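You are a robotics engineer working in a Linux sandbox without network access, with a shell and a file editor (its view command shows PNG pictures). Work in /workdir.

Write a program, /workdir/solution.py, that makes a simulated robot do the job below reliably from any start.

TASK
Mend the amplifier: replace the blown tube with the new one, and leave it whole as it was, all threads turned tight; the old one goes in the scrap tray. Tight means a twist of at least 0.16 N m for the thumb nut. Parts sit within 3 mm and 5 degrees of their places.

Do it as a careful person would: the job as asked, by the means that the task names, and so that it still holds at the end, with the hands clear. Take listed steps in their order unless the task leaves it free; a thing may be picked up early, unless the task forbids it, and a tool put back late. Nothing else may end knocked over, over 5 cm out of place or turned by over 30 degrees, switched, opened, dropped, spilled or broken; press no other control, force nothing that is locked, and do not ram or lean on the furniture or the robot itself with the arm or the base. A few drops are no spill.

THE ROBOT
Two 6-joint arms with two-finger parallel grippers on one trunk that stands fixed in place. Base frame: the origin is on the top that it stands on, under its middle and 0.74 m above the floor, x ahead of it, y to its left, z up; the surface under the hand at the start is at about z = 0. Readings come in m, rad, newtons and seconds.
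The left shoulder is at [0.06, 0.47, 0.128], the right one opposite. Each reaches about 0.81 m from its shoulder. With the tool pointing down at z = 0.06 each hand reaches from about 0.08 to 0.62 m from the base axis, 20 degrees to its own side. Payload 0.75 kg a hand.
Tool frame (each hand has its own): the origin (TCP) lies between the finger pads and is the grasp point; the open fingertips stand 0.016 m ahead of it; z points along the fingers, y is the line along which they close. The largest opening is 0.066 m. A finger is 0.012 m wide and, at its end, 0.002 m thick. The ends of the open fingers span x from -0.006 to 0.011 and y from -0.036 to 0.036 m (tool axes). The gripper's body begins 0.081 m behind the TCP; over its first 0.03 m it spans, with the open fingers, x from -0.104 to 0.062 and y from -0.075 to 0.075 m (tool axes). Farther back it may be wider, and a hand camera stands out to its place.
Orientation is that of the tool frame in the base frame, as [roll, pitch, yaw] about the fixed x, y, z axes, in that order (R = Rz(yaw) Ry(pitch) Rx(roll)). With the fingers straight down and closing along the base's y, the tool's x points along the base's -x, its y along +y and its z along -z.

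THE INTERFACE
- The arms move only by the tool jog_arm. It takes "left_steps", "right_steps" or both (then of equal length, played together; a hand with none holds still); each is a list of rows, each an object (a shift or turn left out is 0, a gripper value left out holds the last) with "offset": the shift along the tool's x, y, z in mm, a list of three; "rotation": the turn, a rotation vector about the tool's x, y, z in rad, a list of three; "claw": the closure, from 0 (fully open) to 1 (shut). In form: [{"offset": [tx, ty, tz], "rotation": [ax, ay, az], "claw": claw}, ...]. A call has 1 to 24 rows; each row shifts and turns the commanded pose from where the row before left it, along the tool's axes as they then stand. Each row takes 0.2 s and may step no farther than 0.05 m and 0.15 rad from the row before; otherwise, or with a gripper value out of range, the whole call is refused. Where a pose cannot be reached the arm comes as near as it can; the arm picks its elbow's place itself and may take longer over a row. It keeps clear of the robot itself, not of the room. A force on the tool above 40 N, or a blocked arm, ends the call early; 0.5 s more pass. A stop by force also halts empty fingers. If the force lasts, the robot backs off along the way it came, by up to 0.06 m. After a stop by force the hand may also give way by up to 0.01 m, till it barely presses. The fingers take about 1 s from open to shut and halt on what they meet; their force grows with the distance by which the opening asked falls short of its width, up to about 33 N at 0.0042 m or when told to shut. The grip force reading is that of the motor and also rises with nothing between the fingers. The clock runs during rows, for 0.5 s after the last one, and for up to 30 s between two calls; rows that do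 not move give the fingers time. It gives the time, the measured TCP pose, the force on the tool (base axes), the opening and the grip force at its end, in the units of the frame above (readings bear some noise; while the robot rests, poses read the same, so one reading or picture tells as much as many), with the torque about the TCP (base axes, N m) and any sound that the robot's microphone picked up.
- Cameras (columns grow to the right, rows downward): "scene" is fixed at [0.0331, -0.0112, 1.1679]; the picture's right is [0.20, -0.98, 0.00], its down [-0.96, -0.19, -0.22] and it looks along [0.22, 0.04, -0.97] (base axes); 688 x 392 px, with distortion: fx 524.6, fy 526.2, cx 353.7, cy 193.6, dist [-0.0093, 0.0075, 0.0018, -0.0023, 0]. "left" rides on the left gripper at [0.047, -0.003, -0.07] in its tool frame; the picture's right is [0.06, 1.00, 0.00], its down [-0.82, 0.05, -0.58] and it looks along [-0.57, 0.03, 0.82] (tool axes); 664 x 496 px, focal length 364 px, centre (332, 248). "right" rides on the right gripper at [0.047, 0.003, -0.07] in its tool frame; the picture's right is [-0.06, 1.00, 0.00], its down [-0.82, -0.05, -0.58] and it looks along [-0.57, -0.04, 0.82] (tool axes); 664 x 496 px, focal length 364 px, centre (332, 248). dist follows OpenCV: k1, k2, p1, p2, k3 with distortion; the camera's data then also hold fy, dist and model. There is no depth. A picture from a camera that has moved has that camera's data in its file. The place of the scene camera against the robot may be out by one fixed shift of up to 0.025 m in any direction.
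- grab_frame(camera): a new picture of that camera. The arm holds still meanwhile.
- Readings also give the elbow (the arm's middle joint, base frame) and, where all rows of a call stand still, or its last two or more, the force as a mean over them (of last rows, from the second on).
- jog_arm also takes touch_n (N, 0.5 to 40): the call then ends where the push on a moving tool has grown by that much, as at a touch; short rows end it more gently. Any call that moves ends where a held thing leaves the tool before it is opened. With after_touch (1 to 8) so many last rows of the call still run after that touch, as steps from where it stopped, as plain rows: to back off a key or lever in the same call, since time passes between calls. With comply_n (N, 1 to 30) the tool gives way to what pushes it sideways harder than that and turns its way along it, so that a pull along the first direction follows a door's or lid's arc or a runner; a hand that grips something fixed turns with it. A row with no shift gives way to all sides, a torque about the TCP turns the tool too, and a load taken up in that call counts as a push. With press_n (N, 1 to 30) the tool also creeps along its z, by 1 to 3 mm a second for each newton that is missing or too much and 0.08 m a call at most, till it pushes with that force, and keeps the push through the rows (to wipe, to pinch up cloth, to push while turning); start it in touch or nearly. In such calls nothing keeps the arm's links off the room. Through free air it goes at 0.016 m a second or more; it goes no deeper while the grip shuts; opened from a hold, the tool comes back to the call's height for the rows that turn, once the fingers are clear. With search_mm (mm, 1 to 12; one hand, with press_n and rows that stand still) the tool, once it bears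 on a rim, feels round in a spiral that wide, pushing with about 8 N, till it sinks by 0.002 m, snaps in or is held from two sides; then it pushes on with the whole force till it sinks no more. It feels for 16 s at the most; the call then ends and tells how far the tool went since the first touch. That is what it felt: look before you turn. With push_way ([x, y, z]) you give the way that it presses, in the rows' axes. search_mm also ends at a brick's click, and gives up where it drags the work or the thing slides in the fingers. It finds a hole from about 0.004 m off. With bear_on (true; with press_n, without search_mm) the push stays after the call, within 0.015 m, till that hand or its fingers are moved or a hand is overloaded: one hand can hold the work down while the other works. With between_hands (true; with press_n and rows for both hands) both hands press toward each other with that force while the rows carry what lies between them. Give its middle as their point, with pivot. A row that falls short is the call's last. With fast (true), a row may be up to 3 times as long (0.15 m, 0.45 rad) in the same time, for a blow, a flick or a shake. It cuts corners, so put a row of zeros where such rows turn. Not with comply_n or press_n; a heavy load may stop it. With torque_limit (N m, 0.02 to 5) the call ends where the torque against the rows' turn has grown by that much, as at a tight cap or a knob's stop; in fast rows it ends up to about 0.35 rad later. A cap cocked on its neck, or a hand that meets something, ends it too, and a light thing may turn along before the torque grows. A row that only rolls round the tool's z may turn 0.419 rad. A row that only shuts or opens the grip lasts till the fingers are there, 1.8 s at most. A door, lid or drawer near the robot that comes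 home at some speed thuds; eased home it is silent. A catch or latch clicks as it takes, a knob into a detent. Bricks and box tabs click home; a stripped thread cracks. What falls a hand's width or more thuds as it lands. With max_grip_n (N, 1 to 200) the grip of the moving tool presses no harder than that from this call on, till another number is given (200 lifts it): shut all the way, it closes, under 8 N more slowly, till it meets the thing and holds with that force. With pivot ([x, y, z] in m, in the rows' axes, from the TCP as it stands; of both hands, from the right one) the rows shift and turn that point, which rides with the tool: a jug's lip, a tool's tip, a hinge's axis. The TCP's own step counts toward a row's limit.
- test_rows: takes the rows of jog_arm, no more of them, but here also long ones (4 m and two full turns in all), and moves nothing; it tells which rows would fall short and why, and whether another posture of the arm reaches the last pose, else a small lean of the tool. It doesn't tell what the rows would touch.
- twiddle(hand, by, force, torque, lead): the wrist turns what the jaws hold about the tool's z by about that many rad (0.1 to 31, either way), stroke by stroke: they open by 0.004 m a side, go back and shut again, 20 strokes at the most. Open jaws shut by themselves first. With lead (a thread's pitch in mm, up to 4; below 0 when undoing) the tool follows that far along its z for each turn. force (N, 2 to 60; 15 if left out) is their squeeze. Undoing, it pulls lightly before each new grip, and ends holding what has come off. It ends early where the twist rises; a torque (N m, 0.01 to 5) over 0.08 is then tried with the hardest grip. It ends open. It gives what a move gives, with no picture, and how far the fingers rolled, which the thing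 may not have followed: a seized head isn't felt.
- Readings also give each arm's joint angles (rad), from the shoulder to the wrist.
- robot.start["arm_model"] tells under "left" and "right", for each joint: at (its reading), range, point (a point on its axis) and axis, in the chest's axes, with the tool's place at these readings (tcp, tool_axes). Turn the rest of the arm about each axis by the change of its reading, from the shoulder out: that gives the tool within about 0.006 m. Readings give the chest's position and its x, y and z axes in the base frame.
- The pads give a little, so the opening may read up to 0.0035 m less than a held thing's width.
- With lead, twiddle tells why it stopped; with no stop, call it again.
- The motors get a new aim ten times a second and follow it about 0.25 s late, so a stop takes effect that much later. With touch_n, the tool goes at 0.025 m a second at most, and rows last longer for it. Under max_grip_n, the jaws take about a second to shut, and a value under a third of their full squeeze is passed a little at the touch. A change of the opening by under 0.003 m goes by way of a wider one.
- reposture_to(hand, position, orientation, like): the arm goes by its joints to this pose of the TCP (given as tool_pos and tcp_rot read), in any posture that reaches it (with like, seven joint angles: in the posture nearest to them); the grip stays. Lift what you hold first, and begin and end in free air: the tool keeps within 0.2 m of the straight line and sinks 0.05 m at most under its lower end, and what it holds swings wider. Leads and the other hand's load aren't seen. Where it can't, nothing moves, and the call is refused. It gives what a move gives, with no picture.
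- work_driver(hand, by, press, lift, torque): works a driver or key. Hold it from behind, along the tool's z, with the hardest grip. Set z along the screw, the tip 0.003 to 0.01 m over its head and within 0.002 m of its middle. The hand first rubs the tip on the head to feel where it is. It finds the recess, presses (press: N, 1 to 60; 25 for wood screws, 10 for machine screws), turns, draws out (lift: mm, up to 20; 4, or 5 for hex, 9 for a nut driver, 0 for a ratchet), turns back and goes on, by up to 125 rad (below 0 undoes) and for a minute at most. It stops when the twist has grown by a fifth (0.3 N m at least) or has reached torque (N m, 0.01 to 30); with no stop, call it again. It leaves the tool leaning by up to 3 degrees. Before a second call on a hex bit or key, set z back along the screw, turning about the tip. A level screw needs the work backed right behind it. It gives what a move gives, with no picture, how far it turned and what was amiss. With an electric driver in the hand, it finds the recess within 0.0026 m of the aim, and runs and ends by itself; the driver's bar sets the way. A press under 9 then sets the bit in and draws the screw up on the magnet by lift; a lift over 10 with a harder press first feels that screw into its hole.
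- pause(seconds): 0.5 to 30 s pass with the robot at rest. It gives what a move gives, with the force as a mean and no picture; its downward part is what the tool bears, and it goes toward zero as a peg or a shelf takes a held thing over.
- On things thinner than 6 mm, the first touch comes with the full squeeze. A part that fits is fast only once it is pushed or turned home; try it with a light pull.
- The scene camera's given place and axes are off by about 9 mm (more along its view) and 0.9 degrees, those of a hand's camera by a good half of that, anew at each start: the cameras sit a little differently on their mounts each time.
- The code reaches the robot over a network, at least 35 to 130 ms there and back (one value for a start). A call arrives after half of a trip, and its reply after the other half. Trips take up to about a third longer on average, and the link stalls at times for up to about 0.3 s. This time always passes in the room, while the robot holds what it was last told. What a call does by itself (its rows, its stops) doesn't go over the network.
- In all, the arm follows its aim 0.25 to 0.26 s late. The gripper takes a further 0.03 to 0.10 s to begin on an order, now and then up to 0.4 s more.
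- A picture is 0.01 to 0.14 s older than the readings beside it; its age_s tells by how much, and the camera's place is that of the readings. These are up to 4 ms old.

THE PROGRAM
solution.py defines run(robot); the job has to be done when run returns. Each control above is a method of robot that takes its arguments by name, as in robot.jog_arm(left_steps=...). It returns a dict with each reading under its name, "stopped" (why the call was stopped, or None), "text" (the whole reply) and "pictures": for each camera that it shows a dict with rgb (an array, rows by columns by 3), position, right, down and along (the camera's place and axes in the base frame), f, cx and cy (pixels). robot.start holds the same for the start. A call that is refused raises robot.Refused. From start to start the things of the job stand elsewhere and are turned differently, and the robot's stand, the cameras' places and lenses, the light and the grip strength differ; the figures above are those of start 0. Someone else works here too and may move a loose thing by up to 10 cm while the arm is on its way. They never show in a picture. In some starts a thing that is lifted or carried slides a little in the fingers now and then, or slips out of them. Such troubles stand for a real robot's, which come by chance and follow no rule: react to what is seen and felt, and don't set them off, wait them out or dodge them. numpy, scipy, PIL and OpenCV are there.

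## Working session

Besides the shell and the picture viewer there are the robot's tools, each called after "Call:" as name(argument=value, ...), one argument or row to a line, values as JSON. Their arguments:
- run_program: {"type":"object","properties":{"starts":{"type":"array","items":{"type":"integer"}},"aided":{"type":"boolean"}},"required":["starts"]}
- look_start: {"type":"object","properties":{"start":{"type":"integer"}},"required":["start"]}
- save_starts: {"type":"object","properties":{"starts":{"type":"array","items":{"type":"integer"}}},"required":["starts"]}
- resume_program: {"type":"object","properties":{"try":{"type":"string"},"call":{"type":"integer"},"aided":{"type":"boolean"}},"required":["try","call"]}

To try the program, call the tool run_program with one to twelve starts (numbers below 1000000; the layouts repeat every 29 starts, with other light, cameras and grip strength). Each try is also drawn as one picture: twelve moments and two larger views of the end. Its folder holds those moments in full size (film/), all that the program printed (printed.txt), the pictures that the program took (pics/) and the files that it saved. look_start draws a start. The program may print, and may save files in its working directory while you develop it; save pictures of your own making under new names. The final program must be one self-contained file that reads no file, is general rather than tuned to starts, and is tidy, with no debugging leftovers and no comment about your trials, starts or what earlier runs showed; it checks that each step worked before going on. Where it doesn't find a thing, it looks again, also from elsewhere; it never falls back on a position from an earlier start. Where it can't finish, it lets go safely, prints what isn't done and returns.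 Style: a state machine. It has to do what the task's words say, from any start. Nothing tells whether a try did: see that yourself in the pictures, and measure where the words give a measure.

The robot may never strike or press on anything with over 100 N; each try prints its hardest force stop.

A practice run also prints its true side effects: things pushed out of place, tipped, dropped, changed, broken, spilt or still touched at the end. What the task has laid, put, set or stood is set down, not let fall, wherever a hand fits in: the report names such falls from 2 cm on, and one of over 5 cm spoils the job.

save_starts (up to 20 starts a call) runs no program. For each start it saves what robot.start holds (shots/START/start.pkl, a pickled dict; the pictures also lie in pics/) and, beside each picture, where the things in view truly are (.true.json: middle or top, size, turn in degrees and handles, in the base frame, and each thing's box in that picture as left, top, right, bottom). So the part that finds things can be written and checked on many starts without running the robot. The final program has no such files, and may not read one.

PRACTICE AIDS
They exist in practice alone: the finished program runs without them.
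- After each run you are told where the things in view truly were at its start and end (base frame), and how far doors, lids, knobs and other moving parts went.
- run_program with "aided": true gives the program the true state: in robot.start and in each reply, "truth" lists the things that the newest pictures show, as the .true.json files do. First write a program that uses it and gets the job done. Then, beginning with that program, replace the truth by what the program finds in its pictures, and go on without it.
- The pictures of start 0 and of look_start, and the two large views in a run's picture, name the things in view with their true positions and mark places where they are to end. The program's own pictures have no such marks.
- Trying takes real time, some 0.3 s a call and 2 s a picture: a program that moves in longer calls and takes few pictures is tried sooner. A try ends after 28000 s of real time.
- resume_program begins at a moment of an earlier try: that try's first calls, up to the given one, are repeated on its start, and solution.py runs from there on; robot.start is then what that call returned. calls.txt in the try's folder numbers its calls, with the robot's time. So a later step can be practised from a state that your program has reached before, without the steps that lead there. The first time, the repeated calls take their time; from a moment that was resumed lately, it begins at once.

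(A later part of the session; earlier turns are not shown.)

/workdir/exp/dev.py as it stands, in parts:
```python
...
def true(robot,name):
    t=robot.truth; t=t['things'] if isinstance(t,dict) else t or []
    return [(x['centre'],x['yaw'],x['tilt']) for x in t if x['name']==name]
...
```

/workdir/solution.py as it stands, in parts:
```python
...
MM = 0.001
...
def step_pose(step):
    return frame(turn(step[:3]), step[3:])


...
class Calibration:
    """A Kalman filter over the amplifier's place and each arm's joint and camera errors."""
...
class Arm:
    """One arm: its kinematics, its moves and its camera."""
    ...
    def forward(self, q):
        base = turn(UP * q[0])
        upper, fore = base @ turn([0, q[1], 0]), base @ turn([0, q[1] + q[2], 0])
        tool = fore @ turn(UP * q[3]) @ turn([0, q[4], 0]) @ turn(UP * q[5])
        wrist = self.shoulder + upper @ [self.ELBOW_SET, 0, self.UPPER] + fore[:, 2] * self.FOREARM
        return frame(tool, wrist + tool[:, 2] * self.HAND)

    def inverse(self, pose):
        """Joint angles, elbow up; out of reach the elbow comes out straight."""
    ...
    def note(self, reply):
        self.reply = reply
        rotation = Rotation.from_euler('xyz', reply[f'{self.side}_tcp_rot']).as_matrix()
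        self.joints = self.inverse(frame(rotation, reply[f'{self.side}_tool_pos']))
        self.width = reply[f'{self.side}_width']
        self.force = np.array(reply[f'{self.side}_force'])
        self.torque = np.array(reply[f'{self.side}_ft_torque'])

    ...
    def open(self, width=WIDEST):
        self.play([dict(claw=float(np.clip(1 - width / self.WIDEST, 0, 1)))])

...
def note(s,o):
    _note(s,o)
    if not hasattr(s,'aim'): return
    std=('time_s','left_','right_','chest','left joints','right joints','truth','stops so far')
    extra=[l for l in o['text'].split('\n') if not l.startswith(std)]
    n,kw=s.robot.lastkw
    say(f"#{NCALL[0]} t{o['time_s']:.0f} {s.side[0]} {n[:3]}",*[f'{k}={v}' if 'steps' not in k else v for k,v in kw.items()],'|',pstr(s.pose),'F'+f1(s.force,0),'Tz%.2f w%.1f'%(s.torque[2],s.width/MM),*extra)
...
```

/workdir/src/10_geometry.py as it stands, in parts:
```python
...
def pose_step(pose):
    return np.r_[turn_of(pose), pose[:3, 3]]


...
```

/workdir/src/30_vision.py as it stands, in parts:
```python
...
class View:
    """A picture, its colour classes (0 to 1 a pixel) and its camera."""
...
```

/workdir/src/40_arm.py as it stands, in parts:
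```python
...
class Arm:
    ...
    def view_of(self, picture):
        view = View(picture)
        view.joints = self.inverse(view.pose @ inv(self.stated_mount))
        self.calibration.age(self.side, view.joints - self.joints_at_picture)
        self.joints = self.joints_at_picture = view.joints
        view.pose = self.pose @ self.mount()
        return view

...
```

```bash
cd /workdir && tail -60 runs/008_start0/dev.txt | cut -c1-420; ls runs/008_start0 runs/008_start0/pics; cat shots/0/pics/000_scene.true.json | head -150 | tr -d ' \n' | cut -c1-3000
```

```text
#53 t67 r jog 2 | [303.1 -243.1 85.7][16.0 -0.2] hd 90.6 F[1 1 -2] Tz0.02 w33.8
#54 t68 r jog 3 | [301.3 -243.7 81.3][16.2 0.0] hd 90.1 F[-0 0 1] Tz-0.05 w33.8
#55 t69 r jog 2 | [302.6 -241.8 84.0][15.9 0.3] hd 90.5 F[-2 -1 -1] Tz0.00 w33.8
#56 t70 r jog 2 | [300.7 -242.9 83.1][16.1 -0.0] hd 90.7 F[3 3 1] Tz0.05 w33.8
#57 t71 r jog 2 | [302.9 -242.2 84.6][15.9 0.1] hd 90.1 F[-3 -2 -1] Tz-0.01 w33.8
#58 t73 r jog 2 max_grip_n=8 | [303.3 -241.1 85.1][16.0 0.1] hd 90.1 F[-2 0 1] Tz0.02 w22.0
===== 10 10 [12.3 1.0 11.1] 0.022
#59 t74 r jog 1 | [303.7 -241.5 85.1][16.0 0.1] hd 90.1 F[-2 -1 -1] Tz-0.01 w34.0
#60 t75 r jog 1 | [302.6 -239.1 84.6][16.1 0.1] hd 90.2 F[-2 -2 -0] Tz0.01 w34.0
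#61 t77 r jog 2 max_grip_n=8 | [302.9 -236.8 85.1][16.4 -0.2] hd 90.6 F[-0 1 -0] Tz0.03 w18.1
===== 14 10 [16.6 0.8 9.8] 0.0181
#62 t78 r jog 1 | [302.9 -236.7 85.2][16.5 -0.2] hd 90.7 F[-2 -0 -0] Tz-0.02 w34.0
#63 t80 r jog 3 | [300.8 -247.5 79.7][16.1 -0.0] hd 90.3 F[3 2 0] Tz0.02 w34.0
#64 t81 r jog 2 | [302.9 -247.4 78.5][16.0 0.1] hd 90.3 F[-2 -2 0] Tz0.00 w34.0
#65 t82 r jog 2 | [302.2 -249.6 78.7][16.0 0.2] hd 90.4 F[3 2 -1] Tz0.01 w34.2
#66 t83 r jog 2 | [303.2 -246.7 79.8][16.1 0.1] hd 90.5 F[-2 -1 -0] Tz0.04 w34.0
#67 t84 r jog 2 | [300.8 -248.8 78.5][16.0 0.2] hd 90.2 F[3 2 0] Tz0.05 w34.0
#68 t85 r jog 2 | [304.4 -246.4 78.9][16.1 -0.1] hd 90.2 F[-3 -1 -1] Tz0.02 w34.0
#69 t87 r jog 2 max_grip_n=8 | [303.3 -246.0 79.1][16.0 0.1] hd 90.5 F[-3 -2 -1] Tz-0.06 w24.3
===== 4 7 [6.0 1.1 6.7] 0.0243
#70 t88 r jog 1 | [304.0 -246.2 79.2][16.0 0.1] hd 90.6 F[-2 -1 0] Tz0.02 w34.4
#71 t89 r jog 3 | [301.1 -250.8 83.3][16.3 0.0] hd 90.4 F[3 3 -0] Tz-0.08 w34.4
#72 t90 r jog 2 | [303.3 -248.9 85.5][15.9 0.2] hd 90.3 F[-2 -2 0] Tz-0.04 w34.4
#73 t91 r jog 2 | [300.4 -250.3 84.4][15.9 0.0] hd 90.5 F[4 3 -1] Tz-0.01 w34.4
#74 t92 r jog 2 | [303.2 -248.5 83.4][15.8 0.4] hd 90.7 F[-3 -1 1] Tz0.02 w34.4
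#75 t93 r jog 2 | [302.1 -249.5 86.1][16.2 -0.0] hd 90.1 F[2 3 -0] Tz0.05 w34.4
#76 t95 r jog 2 | [303.4 -248.9 84.1][16.2 -0.0] hd 90.4 F[-2 -2 -1] Tz0.02 w34.4
#77 t96 r jog 2 max_grip_n=8 | [303.2 -248.4 84.1][16.2 0.1] hd 90.6 F[-4 -3 1] Tz0.00 w24.5
===== 4 13 [5.1 0.9 12.2] 0.0245
#78 t98 r jog 1 | [303.6 -248.3 84.1][16.2 0.1] hd 90.7 F[-2 -1 -1] Tz0.01 w33.6
#79 t99 r jog 2 | [302.3 -250.5 88.5][16.1 0.1] hd 90.5 F[1 -0 -2] Tz-0.02 w33.6
#80 t100 r jog 2 max_grip_n=8 | [303.4 -251.7 89.2][16.0 -0.1] hd 90.2 F[2 0 -0] Tz0.05 w24.3
===== 4 16 [3.3 1.1 18.0] 0.0243
#81 t102 r jog 1 | [303.6 -252.1 89.3][15.9 -0.2] hd 90.2 F[1 -0 -2] Tz-0.05 w34.4
#82 t102 r jog 1 | [302.6 -251.6 89.5][15.8 0.0] hd 90.2 F[0 1 -0] Tz0.00 w34.4
#83 t104 r jog 2 max_grip_n=8 | [303.3 -251.9 90.0][15.9 -0.1] hd 90.0 F[1 -1 -0] Tz-0.04 w24.5
===== 4 18 [3.3 1.0 18.8] 0.0245
#84 t105 r jog 1 | [302.7 -251.3 90.1][15.8 0.0] hd 90.2 F[1 -0 -2] Tz-0.02 w33.4
#85 t107 r jog 4 | [302.4 -253.5 78.9][15.8 0.1] hd 90.4 F[-0 -0 4] Tz0.01 w33.4
#86 t108 r jog 3 | [303.9 -251.9 79.5][16.3 -0.1] hd 90.4 F[-1 -1 0] Tz0.01 w33.4
#87 t109 r jog 1 | [302.9 -251.9 81.4][16.2 -0.2] hd 90.3 F[1 1 -3] Tz-0.05 w33.4
#88 t110 r jog 2 | [302.4 -252.3 78.6][15.8 0.2] hd 90.5 F[-1 -2 2] Tz-0.01 w33.4
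#89 t112 r jog 2 max_grip_n=8 | [303.3 -252.4 78.8][15.9 0.2] hd 90.8 F[-1 -1 2] Tz-0.04 w24.3
===== 0 9 [-0.3 0.9 8.2] 0.0243
#90 t113 r jog 1 | [302.8 -251.9 78.7][15.7 0.1] hd 90.7 F[-0 0 0] Tz0.00 w34.4
#91 t134 r twi hand=right by=-3.0 lead=-1.0 | [302.3 -249.1 79.7][16.6 2.0] hd 104.9 F[0 0 2] Tz0.02 w23.4 fingers rolled: -0.297 strokes: 1 stopped: the grip shut on nothing
#92   fit14 run/look score 0.39 n 45 chi 1.2 (0.1s)
===== [([0.297, -0.004, 0.068], -90.0, 0), ([0.297, -0.256, 0.068], -88.0, 0)]
#93 t168 r twi hand=right by=-3.0 lead=-1.0 | [305.8 -257.3 80.4][16.3 1.4] hd 156.1 F[-1 -6 3] Tz0.07 w56.8 fingers rolled: -3.002 strokes: 3
#94   fit15 run/look score 0.44 n 57 chi 1.6 (0.2s)
===== [([0.297, -0.004, 0.068], -90.0, 0), ([0.297, -0.256, 0.068], 84.0, 0)]
#95 t199 r twi hand=right by=-3.0 lead=-1.0 | [302.4 -252.8 81.2][16.9 1.6] hd 147.1 F[-1 -0 -0] Tz-0.03 w37.6 fingers rolled: -3.002 strokes: 3
#96   fit16 run/look score 0.41 n 55 chi 1.5 (0.1s)
===== [([0.297, -0.004, 0.068], -90.0, 0), ([0.297, -0.256, 0.068], -103.0, 0)]
#97 t262 r twi hand=right by=-10.0 lead=-1.0 | [303.6 -253.4 82.0][16.7 1.8] hd -3.0 F[-1 -1 0] Tz0.02 w36.9 fingers rolled: -10.001 strokes: 5
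#98   fit17 run/look score 0.65 n 112 chi 2.0 (0.1s)
===== [([0.297, -0.004, 0.068], -90.0, 0), ([0.297, -0.256, 0.07], 109.0, 0)]
#99 t288 r twi hand=right by=-10.0 lead=-1.0 | [302.9 -254.8 78.3][15.1 1.4] hd -2.8 F[-0 -1 -2] Tz0.03 w28.3 fingers rolled: -3.142 strokes: 2 stopped: the grip shut on nothing
#100   fit18 run/look score 0.58 n 88 chi 0.8 (0.1s)
===== [([0.297, -0.004, 0.068], -90.0, 0), ([0.297, -0.256, 0.071], -69.0, 0)]
runs/008_start0:
calls.txt
dev.txt
film
film.png
fit001.jpg
fit002.jpg
fit003.jpg
fit004.jpg
fit005.jpg
fit006.jpg
fit007.jpg
fit008.jpg
fit009.jpg
fit010.jpg
fit011.jpg
fit012.jpg
fit013.jpg
fit014.jpg
fit015.jpg
fit016.jpg
fit017.jpg
fit018.jpg
log.pkl
pics
printed.txt
solution.py

runs/008_start0/pics:
000_left.json
000_left.png
000_right.json
000_right.png
000_scene.json
000_scene.png
003_right.json
003_right.png
006_right.json
006_right.png
008_right.json
008_right.png
012_right.json
012_right.png
016_right.json
016_right.png
024_right.json
024_right.png
033_right.json
033_right.png
112_right.json
112_right.png
115_right.json
115_right.png
118_right.json
118_right.png
121_right.json
121_right.png
124_right.json
124_right.png
{"time_s":0.0,"things":[{"name":"tubecage","centre":[0.297,-0.13,0.123],"size":[0.28,0.058,0.131],"yaw":-90.0,"tilt":0,"foot_top_z":[0.058,0.189],"handles":[[0.297,-0.13,0.182]],"box":[373,182,504,236]},{"name":"newtube","centre":[0.092,0.037,0.043],"size":[0.032,0.032,0.086],"yaw":-19.0,"tilt":0,"foot_top_z":[0.0,0.086],"box":[336,285,350,302]},{"name":"thumbnut","centre":[0.297,-0.004,0.068],"size":[0.025,0.025,0.015],"yaw":-90.0,"tilt":0,"foot_top_z":[0.06,0.075],"box":[375,195,387,208]},{"name":"thumbnut","centre":[0.297,-0.256,0.068],"size":[0.025,0.025,0.015],"yaw":-90.0,"tilt":0,"foot_top_z":[0.06,0.075],"box":[491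,219,504,232]},{"name":"scraptrayinside","top":[0.392,0.105,0.004],"size":[0.08,0.13],"yaw":-90.0},{"name":"tunerwasher","centre":[0.338,0.455,0.016],"size":[0.025,0.025,0.002],"yaw":90.0,"tilt":0,"foot_top_z":[0.015,0.017],"box":[184,145,196,155]},{"name":"tunerwasher","centre":[0.338,0.495,0.016],"size":[0.025,0.025,0.002],"yaw":90.0,"tilt":0,"foot_top_z":[0.015,0.017],"box":[168,141,179,152]},{"name":"tunernut","centre":[0.376,0.455,0.012],"size":[0.019,0.022,0.007],"yaw":90.0,"tilt":0,"foot_top_z":[0.008,0.015],"box":[190,131,200,140]},{"name":"tunernut","centre":[0.376,0.495,0.012],"size":[0.019,0.022,0.007],"yaw":90.0,"tilt":0,"foot_top_z":[0.008,0.015],"box":[174,127,183,137]},{"name":"tubeamplifier","centre":[0.331,-0.13,0.062],"size":[0.3,0.173,0.124],"yaw":-90.0,"tilt":0,"foot_top_z":[0.0,0.124],"box":[367,150,514,250]},{"name":"pegboard","centre":[0.357,0.515,0.01],"size":[0.16,0.076,0.02],"yaw":-90.0,"tilt":0,"foot_top_z":[0.0,0.02],"box":[132,117,207,161]},{"name":"basstuner","centre":[0.365,0.637,0.027],"size":[0.037,0.066,0.054],"yaw":-90.0,"tilt":0,"foot_top_z":[0.0,0.054],"box":[104,120,128,139]},{"name":"bassneck","centre":[0.467,0.516,0.016],"size":[0.528,0.088,0.031],"yaw":-90.0,"tilt":0,"foot_top_z":[0.0,0.031],"box":[99,68,287,134]},{"name":"basstuner","centre":[0.365,0.691,0.027],"size":[0.037,0.066,0.054],"yaw":-90.0,"tilt":0,"foot_top_z":[0.0,0.054],"box":[86,108,110,135]},{"name":"amplifierleaflet","centre":[0.624,-0.275,0.133],"size":[0.42,0.193,0.265],"yaw":-89.0,"tilt":0,"foot_top_z":[0.0,0.265],"box":[425,0,671,149]},{"name":"bassneckleaflet","centre":[0.641,0.51,0.133],"size":[0.42,0.193,0.265],"yaw":-90.0,"tilt":0,"foot_top_z":[0.0,0.265],"box":[96,-7,296,84]}]}
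```

View /workdir/runs/008_start0/film.png

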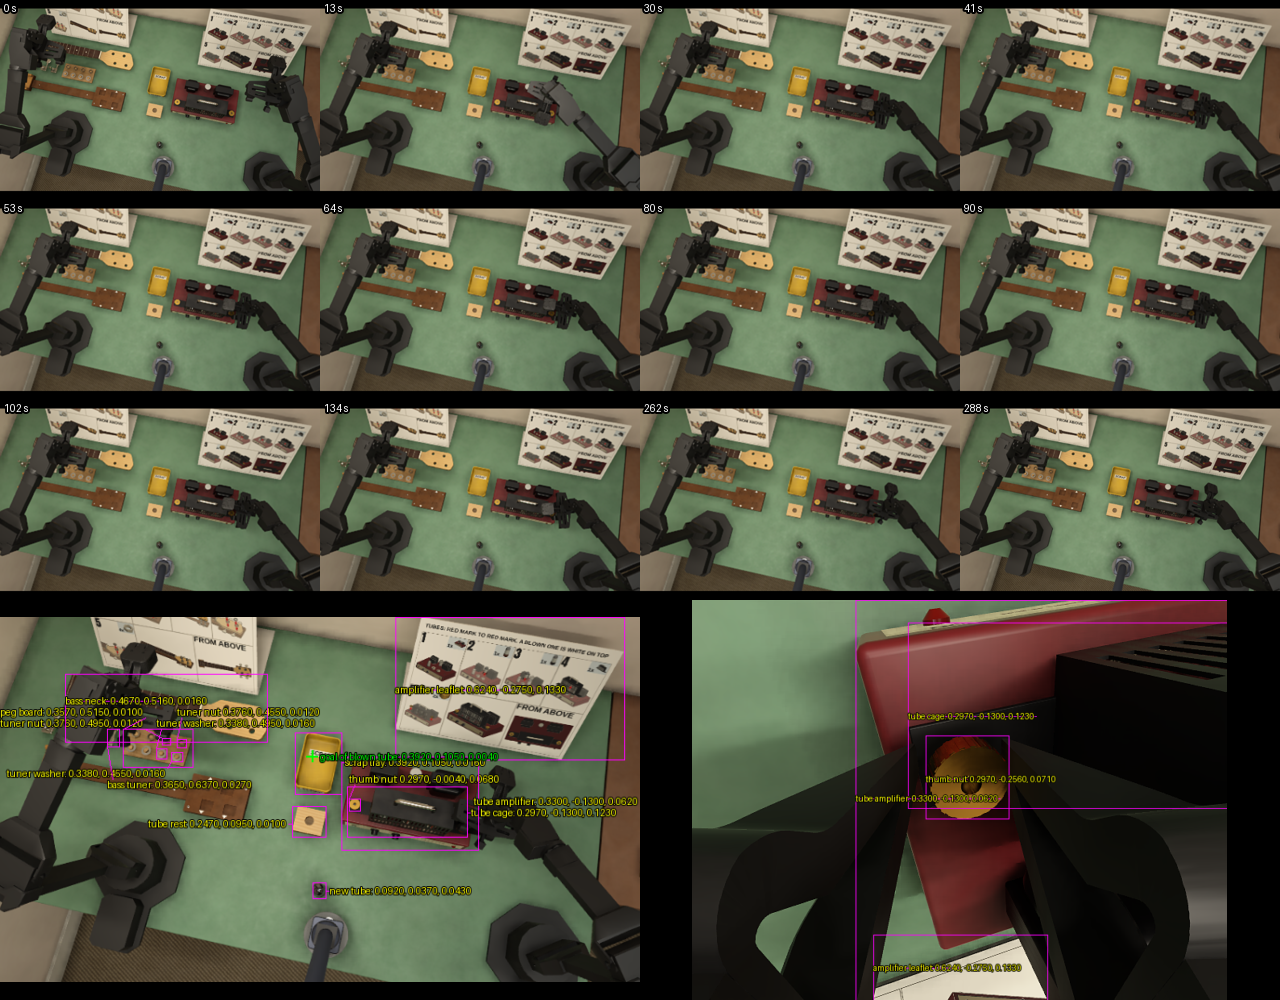

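```bash
cd /workdir && ls -l --time-style=full-iso runs/004*/log.pkl runs/004*/solution.py runs/008*/log.pkl runs/008*/solution.py runs/008*/pics/00[03]_right.png | awk '{print $7,$9}'; nproc; cat > tools/lib.py <<'E'
import glob,pickle,sys
exec(''.join(open(f).read() for f in sorted(glob.glob('/workdir/src/*.py'))))
np.set_printoptions(precision=1,suppress=True,linewidth=200)
class Fake:
    def __init__(s,start): s.start=start
def load(d): return pickle.load(open(d+'/log.pkl','rb'))
E
cat > tools/t9.py <<'E'
exec(open('/workdir/tools/lib.py').read())
L=load(sys.argv[1]); arm=Arm(Fake(L[0][2]),'right',Calibration())
C=arm.forward(arm.joints); 
for i,(n,kw,o) in enumerate(L):
    if n=='twiddle': break
    if n=='jog_arm' and 'right_steps' in kw:
        a0=arm.inverse(C)
        for r in kw['right_steps']: C=C@step_pose(np.r_[r.get('rotation',[0,0,0]),np.array(r.get('offset',[0,0,0]))*MM])
        q0=arm.joints; arm.note(o); a=arm.inverse(C)
        if int(sys.argv[2])<=i<int(sys.argv[3]): print(i,' | '.join('%5.0f %5.0f %5.1f'%(x,y,z) for x,y,z in zip((a-a0)*1e3,(arm.joints-q0)*1e3,(a-arm.joints)*1e3)))
E
python3 tools/t9.py runs/008_start0 1 18;  python3 tools/t9.py runs/008_start0 60 82
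```

```text
13:27:52.925076949 runs/004_start1/log.pkl
13:25:37.676898720 runs/004_start1/solution.py
13:28:00.689077276 runs/004_start33/log.pkl
13:25:40.076578086 runs/004_start33/solution.py
13:28:00.233077257 runs/004_start37/log.pkl
13:25:38.259836727 runs/004_start37/solution.py
13:54:35.537144544 runs/008_start0/log.pkl
00:00:00.000000000 runs/008_start0/pics/000_right.png
00:00:00.000000000 runs/008_start0/pics/003_right.png
13:47:21.940898402 runs/008_start0/solution.py
2
2   157   159  -1.9 |   460   462  -2.9 |  -346  -347   1.1 |   197   187   9.7 |    48    50  -1.5 |   223   223   0.8
4   143   140   1.9 |    47    43   1.3 |  -147  -143  -3.8 |  -423  -413   0.4 |   162   158   2.9 | -1602 -1594  -7.0
6     9    10   0.9 |  -360  -343 -16.4 |   578   567   7.4 |   -55   -57   2.7 |  -541  -532  -5.9 | -1337 -1338  -5.3
8     0     1   0.2 |     0    -2 -14.5 |     0     4   3.6 |     0     0   2.4 |     0    -5  -1.2 |     0    -2  -3.8
9  -352  -353   1.2 |  -285  -290  -9.5 |   453   453   2.9 |   462   459   5.2 |  -207  -208   0.1 |  1081  1069   8.9
11     8    -1  10.9 |   101    84   7.1 |   265   256  11.7 |    34    34   5.8 |  -323  -315  -8.1 |   -91   -87   5.4
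12     4     1  13.6 |   -27    -9 -10.9 |     9    13   7.0 |     0     5   1.6 |    -8   -12  -4.1 |     9     0  13.8
14    -1     9   3.9 |    77    54  12.3 |    70    74   2.4 |    23    13  11.2 |  -119  -117  -5.7 |   -45   -26  -5.3
15    -5     0  -1.0 |     1     9   4.3 |   -25   -12 -10.3 |     5    10   6.4 |    -2    -9   1.6 |   -13   -15  -3.3
16    -9    -8  -1.9 |   -30    -7 -18.5 |    27     9   7.5 |    -7     1  -1.5 |    17    13   5.7 |     8    -3   7.3
17     0    -1  -0.4 |     4    -4 -10.5 |   -22    -0 -14.5 |    -6    -4  -3.6 |   -16   -13   2.5 |     5     2  10.1
60    14     8   1.1 |     4     2   6.1 |     1     0  -5.5 |     2     1   1.5 |   -13    -5  -5.1 |     2     4  -2.4
61     0     5  -4.2 |     0     0   5.7 |     0    -1  -4.4 |     0     2  -0.2 |     0    -7   2.3 |     0    -3   0.2
62     0    -1  -3.2 |     0    -0   6.0 |     0     0  -4.6 |     0     3  -2.8 |     0    -0   2.6 |     0    -4   4.7
63   -29   -23  -9.2 |   -27   -11  -9.9 |    44    33   6.1 |    11     2   5.6 |   -16   -10  -3.7 |   -40   -22 -13.3
64    -4    -3 -10.2 |    28     9   9.1 |   -24    -6 -11.6 |     0    -0   6.0 |    11     0   7.3 |    -5    -4 -14.6
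65    -1    -5  -5.7 |   -25    -5 -10.9 |    22     5   5.7 |    -0     2   4.2 |    -1     3   3.4 |    -1    -6  -9.5
66    10     6  -0.8 |    24     4   8.9 |   -23    -9  -8.1 |    -0    -0   4.1 |    -8     1  -5.8 |    11     4  -2.9
67    -7    -0  -7.5 |   -24    -6  -9.2 |    26    12   6.2 |    -0    -0   4.5 |    -3    -4  -5.2 |    -1     3  -6.1
68     1     0  -7.3 |    26     9   7.4 |   -26   -12  -7.4 |    -0    -1   5.4 |     3    -3   0.2 |    -5     1 -12.3
69     0     2  -9.5 |     0     0   7.4 |     0    -1  -6.4 |     0     0   4.9 |     0     4  -4.3 |     0    -2 -10.5
70     0    -2  -7.6 |     0     1   6.2 |     0    -2  -4.6 |     0     0   4.6 |     0     1  -5.6 |     0    -4  -6.7
71    -6    -9  -4.7 |   -41   -25 -10.0 |    20    14   1.3 |    -5     2  -3.3 |    29     9  13.9 |     6    -4   2.9
72     9     3   1.0 |    27     8   8.6 |   -31   -19 -11.2 |    -7    -9  -1.3 |     9    15   7.7 |     9    12  -0.3
73    -1     3  -3.4 |   -25   -10  -7.3 |    28    15   1.6 |     4    -1   3.7 |   -16    -8   0.0 |    -9    -1  -8.1
74    -5    -2  -6.6 |    28    16   4.9 |   -27   -15 -11.0 |     3     1   5.3 |    12     6   6.6 |    -2    -5  -5.3
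75    -2    -2  -6.0 |   -32   -15 -11.8 |    27     8   8.0 |     2     5   2.3 |   -13    -3  -4.0 |     9     5  -1.5
76     2    -0  -3.9 |    27     8   7.1 |   -21    -2 -11.0 |    -5     0  -2.7 |     1    -6   3.0 |    -8    -6  -3.4
77     0     1  -5.0 |     0     1   5.7 |     0    -2  -9.5 |     0     1  -3.5 |     0     2   1.3 |     0    -3  -0.1
78     0    -1  -4.4 |     0     1   4.4 |     0    -1  -8.0 |     0     0  -3.6 |     0     1   0.8 |     0    -2   1.5
79    -4    -3  -5.2 |   -32   -15 -12.4 |     1    -0  -6.3 |    -5    -5  -3.8 |    18    16   3.5 |    12     6   6.9
80     0    -3  -2.0 |     0    -2 -10.5 |     0    -1  -5.3 |     0    -4   0.3 |     0     1   2.3 |     0     6   1.2
81     0     0  -2.1 |     0    -1  -9.9 |     0     0  -5.4 |     0    -3   3.7 |     0    -0   2.7 |     0     2  -1.1
```

```bash
cd /workdir && cat > tools/t9.py <<'E'
exec(open('/workdir/tools/lib.py').read())
L=load(sys.argv[1]); arm=Arm(Fake(L[0][2]),'right',Calibration())
J=lambda o:np.delete(o['right_joint angles'],2)
C=arm.forward(arm.joints); q=J(L[0][2]); D=[]
for i,(n,kw,o) in enumerate(L):
    if n=='twiddle': break
    if n=='grab_frame':
        v=arm.view_of(o['pictures']['right']); print('   pic - joint reading',(v.joints-q)*1e3)
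    if n=='jog_arm' and 'right_steps' in kw:
        a0=arm.inverse(C)
        for r in kw['right_steps']: C=C@step_pose(np.r_[r.get('rotation',[0,0,0]),np.array(r.get('offset',[0,0,0]))*MM])
        q0=q; q=J(o); arm.note(o); a=arm.inverse(C); D.append(np.r_[arm.joints-q,pose_step(inv(arm.forward(q))@arm.forward(arm.joints))])
        if int(sys.argv[2])<=i<int(sys.argv[3]): print(i,' | '.join('%5.0f %5.0f %5.1f'%(x,y,z) for x,y,z in zip((a-a0)*1e3,(q-q0)*1e3,(a-q)*1e3)))
print(np.mean(D,0)*1e3,np.std(D,0)*1e3)
E
python3 tools/t9.py runs/008_start0 60 82
```

```text
   pic - joint reading [-0.3  0.3 -2.2  1.5 -2.9  1.7]
   pic - joint reading [ 1.4  0.5 -1.6  0.2 -0.6  3.2]
   pic - joint reading [ 2.8 -1.3 -1.5  0.7  0.3  1.8]
   pic - joint reading [-1.1 -0.9  1.5  3.6 -0.2  1.8]
   pic - joint reading [ 0.6 -2.1  2.   1.9 -1.9 -0.9]
   pic - joint reading [-0.6 -0.5  0.9  2.5 -3.  -0.9]
   pic - joint reading [ 1.  -2.9 -0.1  1.6 -1.4  1.2]
60    14     9  -0.1 |     4     2   6.8 |     1    -2  -4.5 |     2     0   4.0 |   -13    -6  -5.4 |     2     7  -4.1
61     0     5  -5.1 |     0     2   4.8 |     0     0  -4.5 |     0     3   1.0 |     0    -8   2.6 |     0    -3  -1.1
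62     0    -1  -4.1 |     0     0   4.8 |     0     0  -4.5 |     0     2  -1.0 |     0     0   2.6 |     0    -4   2.9
63   -29   -23 -10.1 |   -27   -12 -10.3 |    44    33   6.0 |    11     4   5.8 |   -16    -9  -4.2 |   -40   -24 -13.2
64    -4    -4 -10.4 |    28     8   9.7 |   -24    -7 -10.7 |     0     0   5.9 |    11     0   7.2 |    -5    -5 -13.0
65    -1    -7  -4.4 |   -25    -5 -10.3 |    22     6   5.6 |    -0     1   4.7 |    -1     3   3.2 |    -1    -5  -9.4
66    10     6   0.1 |    24     5   8.7 |   -23    -9  -8.1 |    -0     0   4.5 |    -8     0  -4.8 |    11     5  -3.3
67    -7     0  -7.0 |   -24    -7  -8.5 |    26    12   6.1 |    -0     0   4.4 |    -3    -3  -4.9 |    -1     2  -5.8
68     1     0  -6.4 |    26    11   6.5 |   -26   -12  -7.6 |    -0     0   4.4 |     3    -2  -0.3 |    -5     0 -10.6
69     0     3  -9.4 |     0     0   6.5 |     0    -2  -5.6 |     0     0   4.4 |     0     5  -5.3 |     0     0 -10.6
70     0    -2  -7.4 |     0     0   6.5 |     0     0  -5.6 |     0     0   4.4 |     0     0  -5.3 |     0    -6  -4.6
71    -6    -8  -5.3 |   -41   -25  -9.7 |    20    12   2.0 |    -5     0  -1.0 |    29    11  12.5 |     6    -1   1.9
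72     9     3   0.5 |    27     7   9.9 |   -31   -19 -10.3 |    -7    -7  -0.9 |     9    15   6.6 |     9    12  -0.9
73    -1     2  -3.0 |   -25    -7  -8.5 |    28    14   3.3 |     4    -1   4.0 |   -16    -8  -1.6 |    -9    -4  -6.1
74    -5     0  -7.8 |    28    14   5.6 |   -27   -14  -9.9 |     3     1   6.1 |    12     5   5.7 |    -2    -1  -6.9
75    -2    -4  -5.4 |   -32   -15 -11.2 |    27     9   8.5 |     2     4   3.6 |   -13    -3  -4.8 |     9     3  -1.1
76     2     0  -3.6 |    27     8   8.1 |   -21    -2 -10.5 |    -5     0  -1.3 |     1    -6   2.6 |    -8    -7  -2.3
77     0     2  -5.6 |     0     2   6.1 |     0    -2  -8.5 |     0     0  -1.3 |     0     2   0.6 |     0    -2  -0.3
78     0     0  -5.6 |     0     2   4.1 |     0     0  -8.5 |     0     0  -1.3 |     0     0   0.6 |     0     0  -0.3
79    -4    -3  -6.1 |   -32   -16 -11.8 |     1    -1  -6.1 |    -5    -5  -1.5 |    18    16   3.0 |    12     7   4.2
80     0    -4  -2.1 |     0    -2  -9.8 |     0     0  -6.1 |     0    -4   2.5 |     0     1   2.0 |     0     4   0.2
81     0     0  -2.1 |     0     0  -9.8 |     0     0  -6.1 |     0    -2   4.5 |     0     0   2.0 |     0     2  -1.8
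[-0.   0.1  0.1  0.7 -0.5  0.  -0.  -0.6  0.6 -0.1  0.   0. ] [0.8 0.7 0.8 1.  1.  1.3 1.  0.9 1.  0.3 0.2 0.3]
```

```bash
cd /workdir && head -5 runs/008_start0/calls.txt | cut -c1-200; tail -4 runs/008_start0/calls.txt | cut -c1-200; cat > tools/t10.py <<'E'
exec(open('/workdir/tools/lib.py').read())
import json
D=[];E=[]
for k in range(29):
    s=pickle.load(open(f'shots/{k}/start.pkl','rb'))
    arm=Arm(Fake(s),'right',Calibration()); v=View(s['pictures']['right'])
    D.append(pose_step(inv(arm.forward(arm.joints)@arm.stated_mount)@v.pose)); E.append(pose_step(inv(arm.forward(np.delete(s['right_joint angles'],2))@arm.stated_mount)@v.pose))
    T={}
    for c in ('scene','left','right'):
        for t in json.load(open(f'shots/{k}/pics/000_{c}.true.json'))['things']: T[t['name']]=t
    g=lambda n:(' '.join('%4.0f'%(1000*x) for x in T[n]['centre'][:2])+(' y%4.0f t%2.0f'%(T[n]['yaw'],T[n]['tilt']) if n in('new tube','amplifier leaflet') else '')) if n in T else '-'
    print(k,'amp',g('tube cage'),'| tube',g('new tube'),'| leaf',g('amplifier leaflet'))
print(np.mean(D,0)*1e3,np.std(D,0)*1e3);print(np.mean(E,0)*1e3,np.std(E,0)*1e3); print({k:v for k,v in s['pictures']['right'].items() if k!='rgb'})
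E
python3 tools/t10.py
```

```text
1 2.2 s jog_arm
2 3.9 s jog_arm
3 4.0 s grab_frame
4 7.9 s jog_arm
5 8.0 s grab_frame
97 261.7 s twiddle
98 261.9 s grab_frame
99 288.3 s twiddle
100 288.4 s grab_frame
0 amp  297 -130 | tube   92   37 y -19 t 0 | leaf  624 -275 y -89 t 0
1 amp  247  -80 | tube   81   67 y 156 t 0 | leaf  526 -144 y-100 t 0
2 amp  247  -80 | tube  111  224 y   0 t 0 | leaf  542  -81 y -94 t 0
3 amp  197 -130 | tube   69 -143 y -70 t 0 | leaf -
4 amp  247  -80 | tube   91   33 y  -6 t92 | leaf  530  -51 y -88 t 0
5 amp  297 -230 | tube   31 -108 y 119 t 0 | leaf -
6 amp  247  -80 | tube  115  267 y-148 t 0 | leaf  537 -194 y -91 t 0
7 amp  247 -130 | tube  299  203 y  -5 t 0 | leaf  536  -81 y -87 t 0
8 amp  247  -80 | tube  178    4 y -54 t33 | leaf  530 -137 y -83 t 0
9 amp  147  -80 | tube  137  238 y-156 t 0 | leaf  443 -205 y-101 t 0
10 amp  147  -80 | tube   21  188 y 137 t 0 | leaf  465 -177 y -87 t 0
11 amp  297 -230 | tube   82  -95 y  48 t 0 | leaf -
12 amp  197 -130 | tube   10  151 y 141 t 0 | leaf  477 -255 y -86 t 0
13 amp  147 -180 | tube  119  187 y -25 t 0 | leaf -
14 amp  247  -80 | tube  137 -112 y 132 t 0 | leaf  553 -249 y -91 t 0
15 amp  247  -80 | tube  136  220 y -58 t 0 | leaf  541 -191 y -83 t 0
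16 amp  197 -180 | tube  132  146 y 164 t 0 | leaf  511 -302 y -84 t 0
17 amp  147  -80 | tube  197  253 y -21 t 0 | leaf  466  -28 y -88 t 0
18 amp  147  -80 | tube   96  257 y 176 t92 | leaf  442 -183 y -87 t 0
19 amp  297 -130 | tube  101  -24 y -52 t 0 | leaf  537 -180 y -92 t 0
20 amp  247 -180 | tube   87  -24 y  45 t 0 | leaf  545 -319 y -90 t 0
21 amp  247  -80 | tube  212  268 y-105 t 0 | leaf  530 -126 y -97 t 0
22 amp  147  -80 | tube   95  251 y 166 t 0 | leaf  419 -138 y -80 t 0
23 amp  247 -180 | tube  122   33 y  84 t 0 | leaf -
24 amp  147  -80 | tube   60  226 y -28 t 0 | leaf  445    1 y -85 t 0
25 amp  247  -80 | tube   97  175 y 110 t 0 | leaf  571 -147 y -92 t 0
26 amp  197 -180 | tube  287  162 y  55 t 0 | leaf -
27 amp  247  -80 | tube  112  212 y 154 t92 | leaf  563 -121 y -94 t 0
28 amp  247  -80 | tube   39  163 y  93 t 0 | leaf  545 -175 y -87 t 0
[-0.1  0.2 -0.3 -0.1 -0.1 -0.1] [1.1 1.1 1.1 0.6 0.5 0.5]
[-0.8 -0.   0.1  0.1 -0.1  0. ] [1.  1.3 1.2 0.6 0.5 0.5]
{'position': array([ 0.2, -0.1,  0.4]), 'right': array([ 0.1,  1. , -0. ]), 'down': array([ 0.8, -0. ,  0.6]), 'along': array([ 0.6, -0. , -0.8]), 'f': 363.6, 'cx': 332.0, 'cy': 248.0, 'age_s': 0.044}
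```

```bash
cd /workdir && python3 - <<'E'
import cv2,numpy as np
a=[cv2.imread(f'runs/008_start0/pics/{n}_right.png') for n in ('012','016','024','124')]
g=lambda im:(255*(im/255)**0.6).astype(np.uint8)
cv2.imwrite('view/a.png',g(np.vstack([np.hstack(a[:2]),np.hstack(a[2:])])))
E
```

```text
(no output)
```

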